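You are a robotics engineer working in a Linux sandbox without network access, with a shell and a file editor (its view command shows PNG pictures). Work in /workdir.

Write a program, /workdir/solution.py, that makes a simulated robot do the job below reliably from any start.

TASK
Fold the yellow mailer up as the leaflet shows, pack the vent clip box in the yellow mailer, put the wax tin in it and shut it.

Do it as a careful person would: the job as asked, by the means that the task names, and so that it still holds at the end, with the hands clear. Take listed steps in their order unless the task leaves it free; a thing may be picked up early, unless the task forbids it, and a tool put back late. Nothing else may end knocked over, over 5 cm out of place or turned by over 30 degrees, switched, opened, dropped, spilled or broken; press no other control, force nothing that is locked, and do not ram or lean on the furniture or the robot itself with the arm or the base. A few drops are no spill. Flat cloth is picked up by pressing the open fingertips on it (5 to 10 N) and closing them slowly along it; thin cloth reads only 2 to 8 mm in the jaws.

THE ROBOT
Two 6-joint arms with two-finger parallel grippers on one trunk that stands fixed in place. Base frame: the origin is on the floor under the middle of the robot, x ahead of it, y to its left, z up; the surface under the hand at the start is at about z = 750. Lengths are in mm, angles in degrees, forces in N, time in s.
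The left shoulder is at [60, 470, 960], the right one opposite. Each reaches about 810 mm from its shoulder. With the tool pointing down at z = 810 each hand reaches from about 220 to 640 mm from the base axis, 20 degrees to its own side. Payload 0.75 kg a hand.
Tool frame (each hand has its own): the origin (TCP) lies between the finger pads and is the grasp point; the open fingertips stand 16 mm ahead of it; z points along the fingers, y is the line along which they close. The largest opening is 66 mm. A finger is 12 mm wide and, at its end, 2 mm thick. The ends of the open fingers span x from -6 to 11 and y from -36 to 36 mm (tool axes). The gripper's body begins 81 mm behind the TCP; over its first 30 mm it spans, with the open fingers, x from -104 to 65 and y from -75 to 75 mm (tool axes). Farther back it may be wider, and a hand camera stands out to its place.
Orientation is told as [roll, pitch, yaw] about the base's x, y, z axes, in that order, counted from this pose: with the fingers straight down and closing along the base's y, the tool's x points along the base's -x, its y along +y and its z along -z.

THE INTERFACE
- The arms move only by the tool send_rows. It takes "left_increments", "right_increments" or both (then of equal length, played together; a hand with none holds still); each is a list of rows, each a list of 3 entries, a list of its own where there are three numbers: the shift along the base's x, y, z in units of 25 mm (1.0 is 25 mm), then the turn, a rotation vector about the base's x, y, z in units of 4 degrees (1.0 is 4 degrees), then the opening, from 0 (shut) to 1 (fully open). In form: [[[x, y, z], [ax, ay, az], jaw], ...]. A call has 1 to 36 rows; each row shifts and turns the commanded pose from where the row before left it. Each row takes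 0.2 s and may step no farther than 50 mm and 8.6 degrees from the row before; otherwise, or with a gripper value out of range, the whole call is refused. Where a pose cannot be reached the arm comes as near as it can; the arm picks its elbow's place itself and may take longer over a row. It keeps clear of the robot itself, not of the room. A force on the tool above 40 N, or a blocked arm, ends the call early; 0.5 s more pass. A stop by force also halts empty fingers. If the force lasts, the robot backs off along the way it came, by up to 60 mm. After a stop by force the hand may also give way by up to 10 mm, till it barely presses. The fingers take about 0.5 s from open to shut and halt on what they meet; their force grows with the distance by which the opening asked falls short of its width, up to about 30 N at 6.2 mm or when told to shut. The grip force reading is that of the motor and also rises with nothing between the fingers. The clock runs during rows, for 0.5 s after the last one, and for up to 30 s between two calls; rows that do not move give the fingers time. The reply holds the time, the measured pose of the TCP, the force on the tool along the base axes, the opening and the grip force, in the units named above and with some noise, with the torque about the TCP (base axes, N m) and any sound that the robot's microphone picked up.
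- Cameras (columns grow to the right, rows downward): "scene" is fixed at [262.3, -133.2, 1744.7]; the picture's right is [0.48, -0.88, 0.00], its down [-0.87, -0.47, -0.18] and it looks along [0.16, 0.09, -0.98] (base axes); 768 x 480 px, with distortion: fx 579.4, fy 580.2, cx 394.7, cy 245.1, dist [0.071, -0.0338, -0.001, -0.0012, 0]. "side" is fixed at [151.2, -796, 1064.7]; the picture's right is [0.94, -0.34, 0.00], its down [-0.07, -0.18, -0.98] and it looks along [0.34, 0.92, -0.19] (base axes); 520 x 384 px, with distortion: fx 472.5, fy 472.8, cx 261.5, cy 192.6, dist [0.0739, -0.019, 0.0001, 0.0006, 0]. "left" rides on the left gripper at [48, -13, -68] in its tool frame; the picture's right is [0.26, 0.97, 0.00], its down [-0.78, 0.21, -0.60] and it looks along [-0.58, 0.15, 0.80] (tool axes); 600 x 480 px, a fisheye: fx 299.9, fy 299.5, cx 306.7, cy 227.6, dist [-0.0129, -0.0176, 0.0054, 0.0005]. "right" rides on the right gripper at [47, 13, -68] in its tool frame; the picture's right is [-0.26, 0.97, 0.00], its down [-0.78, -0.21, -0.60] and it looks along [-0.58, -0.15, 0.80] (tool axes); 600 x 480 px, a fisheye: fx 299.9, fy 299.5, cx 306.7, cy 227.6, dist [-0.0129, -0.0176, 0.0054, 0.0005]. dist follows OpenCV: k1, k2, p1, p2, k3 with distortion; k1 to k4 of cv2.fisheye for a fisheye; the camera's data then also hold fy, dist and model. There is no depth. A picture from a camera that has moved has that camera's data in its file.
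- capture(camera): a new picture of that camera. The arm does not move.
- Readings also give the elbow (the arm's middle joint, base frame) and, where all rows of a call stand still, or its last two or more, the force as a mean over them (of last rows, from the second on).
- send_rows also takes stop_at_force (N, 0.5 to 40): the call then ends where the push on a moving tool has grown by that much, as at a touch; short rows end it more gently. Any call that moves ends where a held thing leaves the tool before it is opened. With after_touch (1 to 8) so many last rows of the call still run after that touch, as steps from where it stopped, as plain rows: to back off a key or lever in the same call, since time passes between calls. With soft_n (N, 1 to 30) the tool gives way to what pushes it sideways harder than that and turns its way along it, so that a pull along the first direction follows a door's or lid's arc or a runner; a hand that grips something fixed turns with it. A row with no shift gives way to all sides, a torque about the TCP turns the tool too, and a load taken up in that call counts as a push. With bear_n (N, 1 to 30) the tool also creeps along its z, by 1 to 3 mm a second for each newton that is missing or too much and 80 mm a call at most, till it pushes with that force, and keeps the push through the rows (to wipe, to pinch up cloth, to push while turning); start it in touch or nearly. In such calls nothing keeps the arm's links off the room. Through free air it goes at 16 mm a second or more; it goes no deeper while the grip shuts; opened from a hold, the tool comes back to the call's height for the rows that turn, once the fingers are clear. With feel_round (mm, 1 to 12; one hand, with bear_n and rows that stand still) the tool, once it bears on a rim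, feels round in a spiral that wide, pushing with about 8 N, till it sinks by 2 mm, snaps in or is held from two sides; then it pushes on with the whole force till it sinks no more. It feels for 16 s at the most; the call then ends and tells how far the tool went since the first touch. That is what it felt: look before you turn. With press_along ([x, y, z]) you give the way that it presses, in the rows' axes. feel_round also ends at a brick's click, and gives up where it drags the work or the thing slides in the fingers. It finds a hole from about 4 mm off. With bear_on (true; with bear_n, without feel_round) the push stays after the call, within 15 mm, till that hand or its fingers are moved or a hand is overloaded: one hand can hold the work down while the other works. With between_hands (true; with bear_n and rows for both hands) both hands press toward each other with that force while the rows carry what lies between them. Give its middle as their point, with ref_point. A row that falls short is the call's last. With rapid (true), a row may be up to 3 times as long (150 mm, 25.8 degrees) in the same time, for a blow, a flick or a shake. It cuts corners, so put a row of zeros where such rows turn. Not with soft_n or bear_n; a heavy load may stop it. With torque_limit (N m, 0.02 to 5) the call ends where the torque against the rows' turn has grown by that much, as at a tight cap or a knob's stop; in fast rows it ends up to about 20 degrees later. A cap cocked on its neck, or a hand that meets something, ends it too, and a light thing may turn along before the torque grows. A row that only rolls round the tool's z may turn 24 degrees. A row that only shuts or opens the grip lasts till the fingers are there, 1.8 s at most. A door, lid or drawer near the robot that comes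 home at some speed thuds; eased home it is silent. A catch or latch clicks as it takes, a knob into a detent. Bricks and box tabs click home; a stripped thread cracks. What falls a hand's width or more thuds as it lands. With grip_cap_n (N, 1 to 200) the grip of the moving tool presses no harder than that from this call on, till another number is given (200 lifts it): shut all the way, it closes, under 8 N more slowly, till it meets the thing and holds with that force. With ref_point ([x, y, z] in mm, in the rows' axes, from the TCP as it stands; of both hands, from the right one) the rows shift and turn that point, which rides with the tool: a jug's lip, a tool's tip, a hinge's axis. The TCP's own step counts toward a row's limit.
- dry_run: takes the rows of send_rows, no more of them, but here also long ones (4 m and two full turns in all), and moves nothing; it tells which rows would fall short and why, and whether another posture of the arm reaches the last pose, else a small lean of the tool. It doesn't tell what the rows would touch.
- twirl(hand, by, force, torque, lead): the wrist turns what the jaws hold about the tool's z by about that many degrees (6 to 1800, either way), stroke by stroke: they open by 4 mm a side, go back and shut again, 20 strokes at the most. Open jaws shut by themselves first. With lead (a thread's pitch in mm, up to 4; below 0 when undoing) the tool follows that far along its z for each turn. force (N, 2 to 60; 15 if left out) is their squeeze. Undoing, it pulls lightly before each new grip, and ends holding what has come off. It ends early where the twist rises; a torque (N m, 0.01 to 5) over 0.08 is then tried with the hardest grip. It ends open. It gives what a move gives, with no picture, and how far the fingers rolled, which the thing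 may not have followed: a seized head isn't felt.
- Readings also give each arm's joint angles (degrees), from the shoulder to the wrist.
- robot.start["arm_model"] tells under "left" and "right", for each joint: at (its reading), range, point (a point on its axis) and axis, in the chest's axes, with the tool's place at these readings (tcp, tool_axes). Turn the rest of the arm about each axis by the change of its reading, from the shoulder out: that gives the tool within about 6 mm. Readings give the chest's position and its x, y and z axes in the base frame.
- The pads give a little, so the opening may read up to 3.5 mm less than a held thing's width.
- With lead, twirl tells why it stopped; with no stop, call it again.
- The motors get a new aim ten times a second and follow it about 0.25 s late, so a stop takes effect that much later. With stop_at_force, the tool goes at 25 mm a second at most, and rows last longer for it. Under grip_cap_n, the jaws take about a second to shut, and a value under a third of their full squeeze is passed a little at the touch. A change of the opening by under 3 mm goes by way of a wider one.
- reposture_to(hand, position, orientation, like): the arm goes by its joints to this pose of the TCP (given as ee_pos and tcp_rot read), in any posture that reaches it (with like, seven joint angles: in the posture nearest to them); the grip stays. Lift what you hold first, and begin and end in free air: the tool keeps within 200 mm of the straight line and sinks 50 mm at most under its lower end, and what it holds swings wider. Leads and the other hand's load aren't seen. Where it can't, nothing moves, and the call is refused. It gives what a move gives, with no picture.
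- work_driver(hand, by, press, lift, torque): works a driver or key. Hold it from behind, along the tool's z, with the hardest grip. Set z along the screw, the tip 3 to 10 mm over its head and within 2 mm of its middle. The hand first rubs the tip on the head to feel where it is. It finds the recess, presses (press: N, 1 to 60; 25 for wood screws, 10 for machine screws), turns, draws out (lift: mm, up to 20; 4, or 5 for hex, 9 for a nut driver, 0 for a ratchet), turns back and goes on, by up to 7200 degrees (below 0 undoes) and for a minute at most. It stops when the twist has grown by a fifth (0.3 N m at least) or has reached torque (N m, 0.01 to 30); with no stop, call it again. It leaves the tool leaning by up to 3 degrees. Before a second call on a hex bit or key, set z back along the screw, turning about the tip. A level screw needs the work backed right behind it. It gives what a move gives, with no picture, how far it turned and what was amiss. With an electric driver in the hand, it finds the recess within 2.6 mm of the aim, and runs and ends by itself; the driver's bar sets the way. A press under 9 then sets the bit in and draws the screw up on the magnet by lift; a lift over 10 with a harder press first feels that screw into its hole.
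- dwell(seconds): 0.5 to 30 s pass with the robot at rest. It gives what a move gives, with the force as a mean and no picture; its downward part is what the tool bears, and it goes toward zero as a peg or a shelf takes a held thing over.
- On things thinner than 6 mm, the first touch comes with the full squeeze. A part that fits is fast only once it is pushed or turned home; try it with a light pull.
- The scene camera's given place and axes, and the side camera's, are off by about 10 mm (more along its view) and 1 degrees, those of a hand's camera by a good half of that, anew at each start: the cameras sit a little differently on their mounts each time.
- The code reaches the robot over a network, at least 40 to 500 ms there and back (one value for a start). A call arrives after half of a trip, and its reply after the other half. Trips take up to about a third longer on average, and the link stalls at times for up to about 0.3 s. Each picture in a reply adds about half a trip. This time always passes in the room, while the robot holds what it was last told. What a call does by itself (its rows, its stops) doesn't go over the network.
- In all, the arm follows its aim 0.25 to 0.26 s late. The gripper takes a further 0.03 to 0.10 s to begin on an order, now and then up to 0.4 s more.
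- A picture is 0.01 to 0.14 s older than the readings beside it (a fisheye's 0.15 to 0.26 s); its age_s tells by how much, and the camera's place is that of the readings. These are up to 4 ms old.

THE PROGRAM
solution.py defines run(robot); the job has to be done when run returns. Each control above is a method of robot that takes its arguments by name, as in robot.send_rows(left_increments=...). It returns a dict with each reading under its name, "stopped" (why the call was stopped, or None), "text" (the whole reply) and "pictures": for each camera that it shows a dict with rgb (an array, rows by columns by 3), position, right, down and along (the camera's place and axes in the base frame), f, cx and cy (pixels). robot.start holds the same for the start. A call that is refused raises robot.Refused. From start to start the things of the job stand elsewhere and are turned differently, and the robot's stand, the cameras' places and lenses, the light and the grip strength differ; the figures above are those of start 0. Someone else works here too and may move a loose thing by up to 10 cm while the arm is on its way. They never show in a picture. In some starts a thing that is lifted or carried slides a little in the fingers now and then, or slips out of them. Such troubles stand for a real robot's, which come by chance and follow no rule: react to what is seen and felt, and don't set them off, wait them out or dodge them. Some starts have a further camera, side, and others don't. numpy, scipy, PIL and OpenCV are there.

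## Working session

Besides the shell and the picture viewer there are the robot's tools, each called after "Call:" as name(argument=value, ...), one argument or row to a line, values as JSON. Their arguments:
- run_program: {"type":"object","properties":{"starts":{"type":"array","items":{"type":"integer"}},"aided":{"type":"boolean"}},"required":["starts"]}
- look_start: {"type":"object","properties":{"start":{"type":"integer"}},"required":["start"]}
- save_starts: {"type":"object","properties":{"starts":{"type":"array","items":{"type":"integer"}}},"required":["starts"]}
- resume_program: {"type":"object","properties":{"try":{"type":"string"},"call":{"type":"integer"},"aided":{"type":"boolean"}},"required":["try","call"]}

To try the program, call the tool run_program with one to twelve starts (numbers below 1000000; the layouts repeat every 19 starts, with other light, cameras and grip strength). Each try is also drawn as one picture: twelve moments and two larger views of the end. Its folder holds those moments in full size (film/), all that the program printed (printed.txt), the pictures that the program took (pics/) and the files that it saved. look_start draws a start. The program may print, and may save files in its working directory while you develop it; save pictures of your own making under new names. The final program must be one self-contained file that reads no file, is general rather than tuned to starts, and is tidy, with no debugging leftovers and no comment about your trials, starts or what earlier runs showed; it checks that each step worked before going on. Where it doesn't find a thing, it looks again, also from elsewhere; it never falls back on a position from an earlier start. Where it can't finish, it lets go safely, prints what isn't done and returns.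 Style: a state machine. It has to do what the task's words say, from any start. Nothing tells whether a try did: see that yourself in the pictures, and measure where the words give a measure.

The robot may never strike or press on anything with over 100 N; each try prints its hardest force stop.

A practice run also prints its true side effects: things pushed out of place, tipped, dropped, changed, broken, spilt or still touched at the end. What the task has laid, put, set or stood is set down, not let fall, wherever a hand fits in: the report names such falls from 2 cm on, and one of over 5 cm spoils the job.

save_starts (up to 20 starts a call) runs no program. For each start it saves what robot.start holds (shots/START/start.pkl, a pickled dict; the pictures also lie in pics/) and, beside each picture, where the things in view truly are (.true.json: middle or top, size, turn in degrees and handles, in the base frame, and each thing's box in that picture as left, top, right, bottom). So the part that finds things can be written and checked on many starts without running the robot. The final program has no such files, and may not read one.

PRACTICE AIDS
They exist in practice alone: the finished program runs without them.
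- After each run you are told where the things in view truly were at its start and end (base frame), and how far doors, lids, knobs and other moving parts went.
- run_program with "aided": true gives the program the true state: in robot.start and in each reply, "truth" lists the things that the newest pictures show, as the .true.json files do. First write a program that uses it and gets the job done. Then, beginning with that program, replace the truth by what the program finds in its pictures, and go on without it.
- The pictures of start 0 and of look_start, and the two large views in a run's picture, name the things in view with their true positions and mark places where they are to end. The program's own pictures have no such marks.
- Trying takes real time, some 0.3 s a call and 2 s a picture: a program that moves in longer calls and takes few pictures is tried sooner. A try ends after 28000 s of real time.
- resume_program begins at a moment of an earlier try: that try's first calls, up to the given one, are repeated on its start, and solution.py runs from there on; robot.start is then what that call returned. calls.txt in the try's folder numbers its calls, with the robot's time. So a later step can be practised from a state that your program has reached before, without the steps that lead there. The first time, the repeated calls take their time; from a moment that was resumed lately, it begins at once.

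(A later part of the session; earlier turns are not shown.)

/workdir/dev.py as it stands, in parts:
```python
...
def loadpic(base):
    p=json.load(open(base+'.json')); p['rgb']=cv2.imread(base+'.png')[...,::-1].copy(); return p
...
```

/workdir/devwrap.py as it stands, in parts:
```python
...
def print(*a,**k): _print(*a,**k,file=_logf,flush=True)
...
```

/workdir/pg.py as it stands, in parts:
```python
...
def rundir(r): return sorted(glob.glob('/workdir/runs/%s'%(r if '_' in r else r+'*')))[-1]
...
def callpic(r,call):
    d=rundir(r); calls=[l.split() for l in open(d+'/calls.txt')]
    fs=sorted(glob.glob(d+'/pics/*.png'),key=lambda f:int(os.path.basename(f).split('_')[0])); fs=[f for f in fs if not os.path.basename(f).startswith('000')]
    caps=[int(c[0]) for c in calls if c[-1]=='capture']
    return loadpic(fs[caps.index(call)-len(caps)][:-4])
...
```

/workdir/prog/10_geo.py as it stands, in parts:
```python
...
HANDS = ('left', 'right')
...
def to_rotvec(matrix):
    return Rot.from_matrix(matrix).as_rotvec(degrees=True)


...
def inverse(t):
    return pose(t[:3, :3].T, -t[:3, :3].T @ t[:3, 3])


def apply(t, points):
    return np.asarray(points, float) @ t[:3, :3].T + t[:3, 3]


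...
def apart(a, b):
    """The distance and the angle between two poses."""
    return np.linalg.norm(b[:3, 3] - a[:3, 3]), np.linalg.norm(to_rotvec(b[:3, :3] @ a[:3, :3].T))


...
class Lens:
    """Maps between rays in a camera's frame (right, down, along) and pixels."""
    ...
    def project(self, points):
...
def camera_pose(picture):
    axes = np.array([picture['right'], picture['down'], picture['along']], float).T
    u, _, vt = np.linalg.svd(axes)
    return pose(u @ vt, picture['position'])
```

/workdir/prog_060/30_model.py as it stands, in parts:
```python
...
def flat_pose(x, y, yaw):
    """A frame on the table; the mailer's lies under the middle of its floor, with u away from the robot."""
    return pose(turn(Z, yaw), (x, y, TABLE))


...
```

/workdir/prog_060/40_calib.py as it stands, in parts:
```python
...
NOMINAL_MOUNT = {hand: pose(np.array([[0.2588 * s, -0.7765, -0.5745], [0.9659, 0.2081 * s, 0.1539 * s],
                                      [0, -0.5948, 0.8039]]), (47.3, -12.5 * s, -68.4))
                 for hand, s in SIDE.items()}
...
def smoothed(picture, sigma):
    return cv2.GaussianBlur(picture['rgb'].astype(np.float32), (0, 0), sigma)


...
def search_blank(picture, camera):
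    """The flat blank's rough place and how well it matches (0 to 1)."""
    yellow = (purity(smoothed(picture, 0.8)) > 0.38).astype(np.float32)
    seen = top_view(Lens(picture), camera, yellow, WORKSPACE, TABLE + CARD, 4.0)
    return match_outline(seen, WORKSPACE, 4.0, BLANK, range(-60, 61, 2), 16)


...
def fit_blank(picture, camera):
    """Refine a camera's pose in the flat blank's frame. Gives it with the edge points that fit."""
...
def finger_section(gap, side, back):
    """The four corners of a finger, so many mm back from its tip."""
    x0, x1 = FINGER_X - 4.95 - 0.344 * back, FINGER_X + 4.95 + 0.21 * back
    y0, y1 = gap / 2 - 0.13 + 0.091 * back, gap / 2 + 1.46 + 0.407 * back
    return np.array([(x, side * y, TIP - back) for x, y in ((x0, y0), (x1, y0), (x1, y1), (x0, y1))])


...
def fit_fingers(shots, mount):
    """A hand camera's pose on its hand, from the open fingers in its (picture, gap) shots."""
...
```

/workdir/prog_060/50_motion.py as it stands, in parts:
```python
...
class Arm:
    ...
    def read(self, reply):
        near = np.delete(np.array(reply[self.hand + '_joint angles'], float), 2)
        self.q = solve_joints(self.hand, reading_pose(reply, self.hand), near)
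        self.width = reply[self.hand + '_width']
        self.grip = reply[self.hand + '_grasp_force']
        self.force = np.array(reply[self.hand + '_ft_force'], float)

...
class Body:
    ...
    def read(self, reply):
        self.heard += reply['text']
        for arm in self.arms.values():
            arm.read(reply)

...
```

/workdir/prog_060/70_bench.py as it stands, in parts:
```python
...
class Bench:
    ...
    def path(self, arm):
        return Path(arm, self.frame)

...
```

```bash
cd /workdir && cat > n1.py <<'EOF'
exec(open('pg.py').read())
np.set_printoptions(precision=1,suppress=True,linewidth=200)
r=sys.argv[1]; a,b=int(sys.argv[2]),int(sys.argv[3])
for c,k,rep in pickle.load(open(rundir(r)+'/moves.pkl','rb')):
    if a<=c<=b:
        for h in HANDS:
            if h+'_increments' in k:
                rows=k[h+'_increments']
                print(c,'t%.1f'%rep['time'],h[0],len(rows),'d',25*np.sum([x[0] for x in rows],0),'pos',np.array(rep[h+'_ee_pos']),'q',np.delete(rep[h+'_joint angles'],2),'F',np.array(rep[h+'_ft_force']),rep['stopped'])
EOF
python3 n1.py 062_start129 88 117
cat > n2.py <<'EOF'
exec(open('pg.py').read())
np.set_printoptions(precision=1,suppress=True,linewidth=200)
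r=sys.argv[1]; d=rundir(r)
caps=[int(l.split()[0]) for l in open(d+'/calls.txt') if 'capture' in l][:40]
fs=sorted(glob.glob(d+'/pics/*.png'),key=lambda f:int(os.path.basename(f).split('_')[0])); fs=[f for f in fs if not os.path.basename(f).startswith('000')][:40]
print(list(zip(caps,[f.split('_')[-1][0] for f in fs])))
EOF
python3 n2.py 061_start118
```

```text
88 t157.2 l 24 d [  26.2 -194.9 -134.1] pos [355.3  60.2 780.3] q [  42.8   37.7   98.8   55.    37.6 -106.2] F [-4.1  3.6  3.5] None
88 t157.2 r 24 d [ -72.6  194.2 -124.6] pos [266.3   1.  793.7] q [ 69.7  36.8  89.6 -13.1  41.3 -10.1] F [0.4 0.2 3.7] None
89 t158.3 l 2 d [ 8.4 -0.3  2.8] pos [363.2  60.3 781.8] q [  42.2   37.9   98.4   55.9   37.2 -107.1] F [-5.7  4.2  3.5] None
89 t158.3 r 2 d [4.2 2.2 3.4] pos [267.9   1.8 793.5] q [ 69.4  37.3  88.7 -12.4  42.2 -11.1] F [-4.3 -8.7  1.1] None
90 t159.3 l 2 d [-5.8  0.7 -2.3] pos [362.   60.  780.8] q [  42.4   37.9   98.3   55.2   37.1 -107. ] F [-2.8  2.6  2. ] None
91 t161.0 l 5 d [ -4.6   7.  -26. ] pos [360.4  61.5 770.7] q [  42.4   39.2   98.4   56.2   36.7 -108.9] F [-3.4  5.5 19.7] None
92 t162.3 l 3 d [ -4.2   5.8 -10. ] pos [360.5  61.3 770.6] q [  42.4   39.2   98.2   55.7   36.7 -108.3] F [-9.   8.8 27.3] None
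94 t164.4 r 35 d [56.2 -5.  39.1] pos [269.7  -0.5 769. ] q [ 69.4  40.   89.4 -14.5  39.   -8.9] F [-0.8 -3.   3.7] None
95 t168.1 r 15 d [  1.2 -82.6  88.5] pos [267.6 -81.7 848.4] q [ 65.7  19.9 107.  -12.7  41.7 -14.3] F [ 3.8  8.1 -3.8] None
96 t172.8 r 20 d [  68.8 -113.6   57.2] pos [ 336.2 -194.3  909.5] q [  29.3    0.8  134.6   77.6   32.6 -108.5] F [ 6.6  2.5 -3.3] None
97 t175.1 l 8 d [-10.7  28.   77.7] pos [339.4 100.8 814.5] q [  40.9   28.4  106.7   48.    40.4 -102.1] F [ 5.3 -6.  -6.1] None
98 t178.8 l 15 d [  7.2 110.7  78.4] pos [349.5 209.5 896.5] q [  26.3   10.5  116.1   40.5   54.  -104.8] F [ 7.1 -5.2 -4.3] None
99 t181.1 l 8 d [-14.1  44.2  13.8] pos [335.3 253.  912.7] q [  17.1   -3.1  138.9   72.2   41.8 -119.8] F [ 7.  -2.  -2.5] None
100 t182.1 r 2 d [2.2 5.6 6.1] pos [ 337.  -191.9  912.7] q [  29.5    0.5  134.6   78.8   32.6 -108.4] F [ 0.9  1.5 -6.8] None
104 t189.0 l 24 d [  18.8 -187.4 -134.2] pos [352.3  69.6 779.4] q [  42.2   36.8  101.    56.2   37.3 -108.6] F [-2.6  2.4  2.7] None
104 t189.0 r 24 d [ -78.8  199.5 -124.6] pos [261.5   9.6 797.4] q [ 70.7  37.4  87.6 -13.4  42.8  -9.4] F [-0.4  0.9  3.6] None
105 t190.1 l 2 d [ 3.5 -1.4  9. ] pos [354.3  68.2 780.1] q [  42.1   36.8  101.    57.1   36.8 -109.5] F [ 2.4 -2.4 -4.1] None
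105 t190.1 r 2 d [2.5 2.4 0.8] pos [261.9   9.3 794.6] q [ 70.6  38.   87.1 -13.   43.4  -9.8] F [-2.8 -8.7  2. ] None
106 t191.8 l 5 d [ -5.6   8.5 -32.8] pos [354.9  69.7 770.8] q [  42.    37.9  101.3   58.5   36.  -111.7] F [-3.   4.1 18.5] None
107 t193.0 l 3 d [ -4.8   6.6 -11.1] pos [355.   69.7 770.6] q [  42.1   37.9  101.1   57.9   35.9 -111.1] F [-0.3  2.  28.3] None
111 t201.6 r 36 d [57.2 -4.  41.2] pos [303.8  11.7 828.5] q [ 69.2  33.5  91.9 -29.9  34.7  -0.2] F [-6.2 -6.8 -3.5] None
112 t202.7 r 2 d [0. 0. 0.] pos [304.3  11.4 829. ] q [ 69.1  33.5  91.7 -29.6  35.   -0.5] F [-6.2 -4.7 -3. ] None
114 t205.9 r 11 d [-65.5 -10.   47.6] pos [256.5  -3.  873.2] q [ 74.7  24.6  97.6 -30.8  40.5   4.5] F [ 2.1  8.4 -4.3] None
115 t211.4 r 24 d [  83.9 -191.4   31.6] pos [ 338.7 -192.4  913.4] q [  29.4    0.6  134.    77.    32.7 -107.3] F [ 6.7  3.6 -2.3] None
[(2, 's'), (4, 'l'), (6, 'l'), (8, 'l'), (10, 'l'), (12, 'l'), (15, 'r'), (17, 'r'), (19, 'r'), (21, 'r'), (23, 'r'), (27, 's'), (29, 'l'), (31, 'l'), (33, 'l'), (35, 'l'), (37, 'l'), (40, 'r'), (42, 'r'), (44, 'r'), (46, 'r'), (48, 'r'), (52, 's'), (54, 'l'), (56, 'l'), (58, 'l'), (60, 'l'), (62, 'l'), (65, 'r'), (67, 'r'), (69, 'r'), (71, 'r'), (73, 'r'), (75, 's'), (76, 's'), (77, 's'), (83, 'l'), (99, 's'), (100, 's'), (107, 'r')]
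```

```bash
cd /workdir && cat > n3.py <<'EOF'
exec(open('pg.py').read())
np.set_printoptions(precision=1,suppress=True,linewidth=200)
r='061_start118'; ims=[]
for sc,calls in ((2,(15,17,19,21,23)),(27,(40,42,44,46,48)),(52,(65,67,69,71,73))):
    p=callpic(r,sc); place,score=search_blank(p,camera_pose(p)); print(place,score)
    shots=[(callpic(r,c),65.8) for c in calls]
    m,share=fit_fingers(shots,NOMINAL_MOUNT['right']); print('share',share,to_rotvec(m[:3,:3]@NOMINAL_MOUNT['right'][:3,:3].T),m[:3,3])
    for p,_ in shots:
        c0=inverse(flat_pose(*place))@camera_pose(p)
        seen,e=fit_blank(p,c0); print('  ',e and len(e[0]),apart(c0,seen))
        if sc==2: ims.append(cv2.resize(p['rgb'],(420,336)))
ims.append(ims[0]*0)
cv2.imwrite('pics/m1.png',np.vstack([np.hstack(ims[:3]),np.hstack(ims[3:])])[...,::-1])
EOF
python3 n3.py
```

```text
[376. 132.  14.] 0.9628167152404785
share 0.5444444444444444 [ 0.2  0.3 -0.3] [ 52.4  10.3 -69.3]
   208 (np.float64(20.771812404780626), np.float64(1.5737557930734511))
   182 (np.float64(21.104575885307188), np.float64(2.346417191044505))
   198 (np.float64(14.451460552042404), np.float64(2.2723429278521214))
   200 (np.float64(15.948471146934873), np.float64(1.4099602249650498))
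   207 (np.float64(21.25014907586185), np.float64(1.9741239841175766))
[376. 132.  14.] 0.9632243514060974
share 0.5694444444444444 [ 0.2  0.4 -0.2] [ 52.4  10.3 -69.3]
   222 (np.float64(21.077032875347623), np.float64(1.569730738228743))
   182 (np.float64(21.370088477277907), np.float64(2.3357128013330573))
   198 (np.float64(14.354135636402768), np.float64(2.2644982439952557))
   200 (np.float64(15.948962664526896), np.float64(1.4433684750137485))
   204 (np.float64(20.775070078903262), np.float64(1.8712426767033297))
[376. 132.  14.] 0.963266909122467
share 0.8138888888888889 [ 0.2  0.3 -0.2] [ 52.4  10.4 -69.3]
   216 (np.float64(21.020703361029636), np.float64(1.5547156383588043))
   180 (np.float64(21.445474372579103), np.float64(2.335360479270434))
   198 (np.float64(14.665524027263842), np.float64(2.260508713200844))
   200 (np.float64(15.945642945742865), np.float64(1.4554838557655418))
   208 (np.float64(21.162359545371885), np.float64(1.8764647270401877))
```

View /workdir/pics/m1.png

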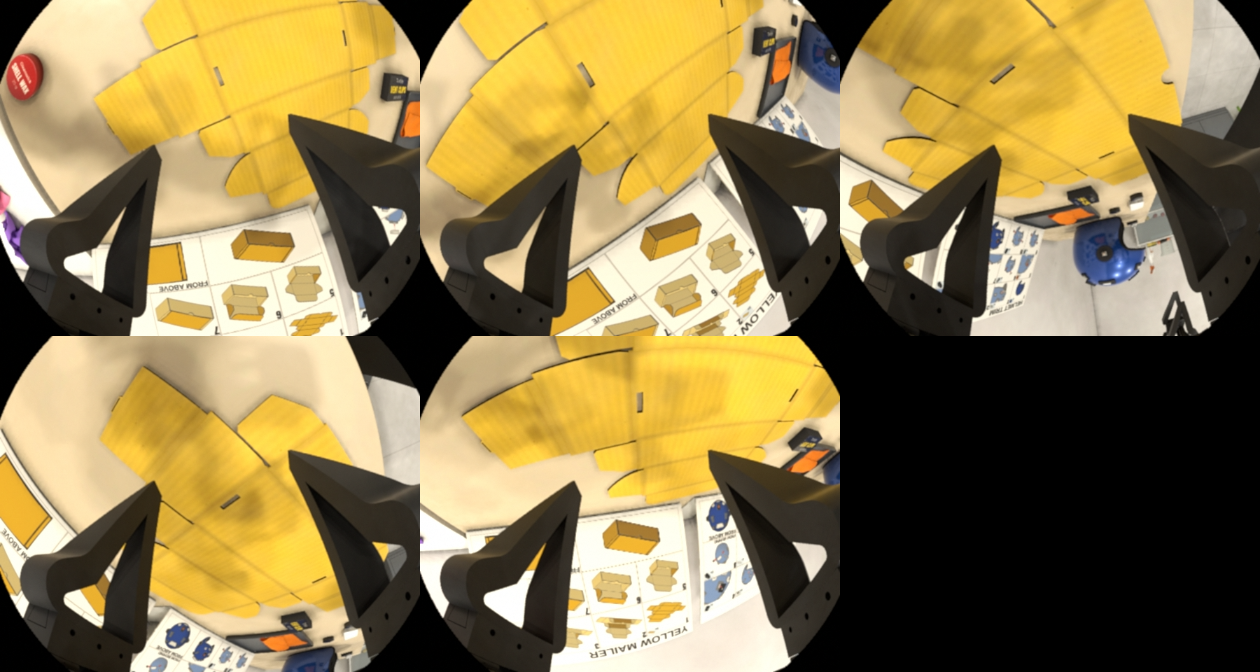

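```bash
cd /workdir && cat > n4.py <<'EOF'
exec(open('pg.py').read())
np.set_printoptions(precision=1,suppress=True,linewidth=200)
from multiprocessing import Pool
def one(d):
    fs=sorted(glob.glob(d+'/pics/*.png'),key=lambda f:int(os.path.basename(f).split('_')[0])); fs=[f for f in fs if not os.path.basename(f).startswith('000')]
    o=d[5:]
    for h in HANDS:
        shots=[(loadpic(f[:-4]),65.8) for f in fs if f.endswith(h+'.png')][:5]
        m,share=fit_fingers(shots,NOMINAL_MOUNT[h]); lens=Lens(shots[0][0])
        pts=np.array([finger_section(65.8,s,b).mean(0) for s in(1,-1) for b in range(6,32,2)])
        px=lens.project(apply(inverse(m),pts)).round().astype(int)
        v=np.array([smoothed(p,.7)[...,:2].mean(2)[px[:,1],px[:,0]] for p,_ in shots])
        y=np.median([np.percentile(smoothed(p,.7)[...,:2].mean(2),80) for p,_ in shots])
        o+='  %s %.2f fing %.0f/%.0f bright %.0f %s'%(h[0],share,np.median(v),np.percentile(v,90),y,m[:3,3])
    return o
with Pool(4) as P:
    for o in P.map(one,sorted(glob.glob('runs/06[01]*'))): print(o)
EOF
nproc; python3 n4.py
```

```text
2
060_start10  l 0.97 fing 34/40 bright 167 [ 43.   -7.1 -70.4]  r 0.98 fing 33/41 bright 167 [ 47.1  13.9 -69.1]
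060_start12  l 0.97 fing 38/45 bright 167 [ 49.4 -16.3 -72. ]  r 0.98 fing 36/43 bright 174 [ 47.5  10.4 -67.1]
060_start13  l 0.97 fing 35/40 bright 166 [ 45.2 -13.5 -62.7]  r 0.98 fing 30/37 bright 154 [ 49.8  10.2 -77.3]
060_start16  l 1.00 fing 33/38 bright 164 [ 48.3 -11.3 -74.3]  r 0.97 fing 34/84 bright 173 [ 36.   10.7 -56.7]
060_start3  l 0.98 fing 36/43 bright 181 [ 50.4 -10.7 -66.5]  r 0.84 fing 40/74 bright 194 [ 37.9  11.5 -62.8]
060_start5  l 0.97 fing 35/40 bright 168 [ 49.5 -13.  -63.3]  r 0.96 fing 35/40 bright 176 [ 45.    9.3 -60.5]
060_start6  l 0.85 fing 49/56 bright 210 [ 53.  -11.1 -75.7]  r 0.97 fing 35/40 bright 166 [ 47.6  11.  -72.5]
060_start7  l 0.97 fing 34/41 bright 169 [ 50.2 -11.3 -65.8]  r 0.98 fing 33/43 bright 169 [ 52.8  13.5 -76.1]
061_start114  l 0.98 fing 36/41 bright 169 [ 48.5 -10.1 -67.1]  r 0.95 fing 31/35 bright 160 [ 52.1   9.5 -68. ]
061_start115  l 0.97 fing 27/40 bright 152 [ 36.4  -8.7 -54.1]  r 0.96 fing 33/37 bright 169 [ 46.    5.2 -67.8]
061_start116  l 0.98 fing 43/48 bright 188 [ 50.9 -14.5 -71.5]  r 0.99 fing 33/42 bright 172 [ 55.1  14.1 -70.2]
061_start118  l 0.99 fing 43/49 bright 195 [ 51.4 -13.3 -70. ]  r 0.54 fing 52/61 bright 232 [ 52.4  10.3 -69.3]
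061_start122  l 0.98 fing 31/38 bright 148 [ 47.8 -12.9 -68.3]  r 1.00 fing 37/45 bright 172 [ 49.1  12.8 -70.9]
061_start123  l 0.85 fing 47/54 bright 215 [ 46.2 -11.6 -62.5]  r 0.99 fing 44/55 bright 188 [ 48.1  18.9 -67. ]
061_start125  l 0.95 fing 43/52 bright 188 [ 44.4 -15.3 -66.5]  r 0.90 fing 50/56 bright 223 [ 54.5  11.6 -72.8]
061_start128  l 0.98 fing 37/44 bright 174 [ 51.3 -11.3 -61.8]  r 0.99 fing 37/47 bright 162 [ 43.2  16.  -66.9]
061_start129  l 0.99 fing 33/39 bright 165 [ 42.6  -7.4 -63.4]  r 0.96 fing 31/40 bright 167 [ 45.3  10.5 -62.4]
061_start131  l 0.99 fing 39/46 bright 186 [ 43.8 -11.4 -58.7]  r 0.87 fing 37/50 bright 192 [ 38.9   9.7 -66.4]
061_start132  l 0.97 fing 36/42 bright 174 [ 48.5 -13.7 -65.4]  r 0.97 fing 36/40 bright 180 [ 48.1  10.  -65.1]
```

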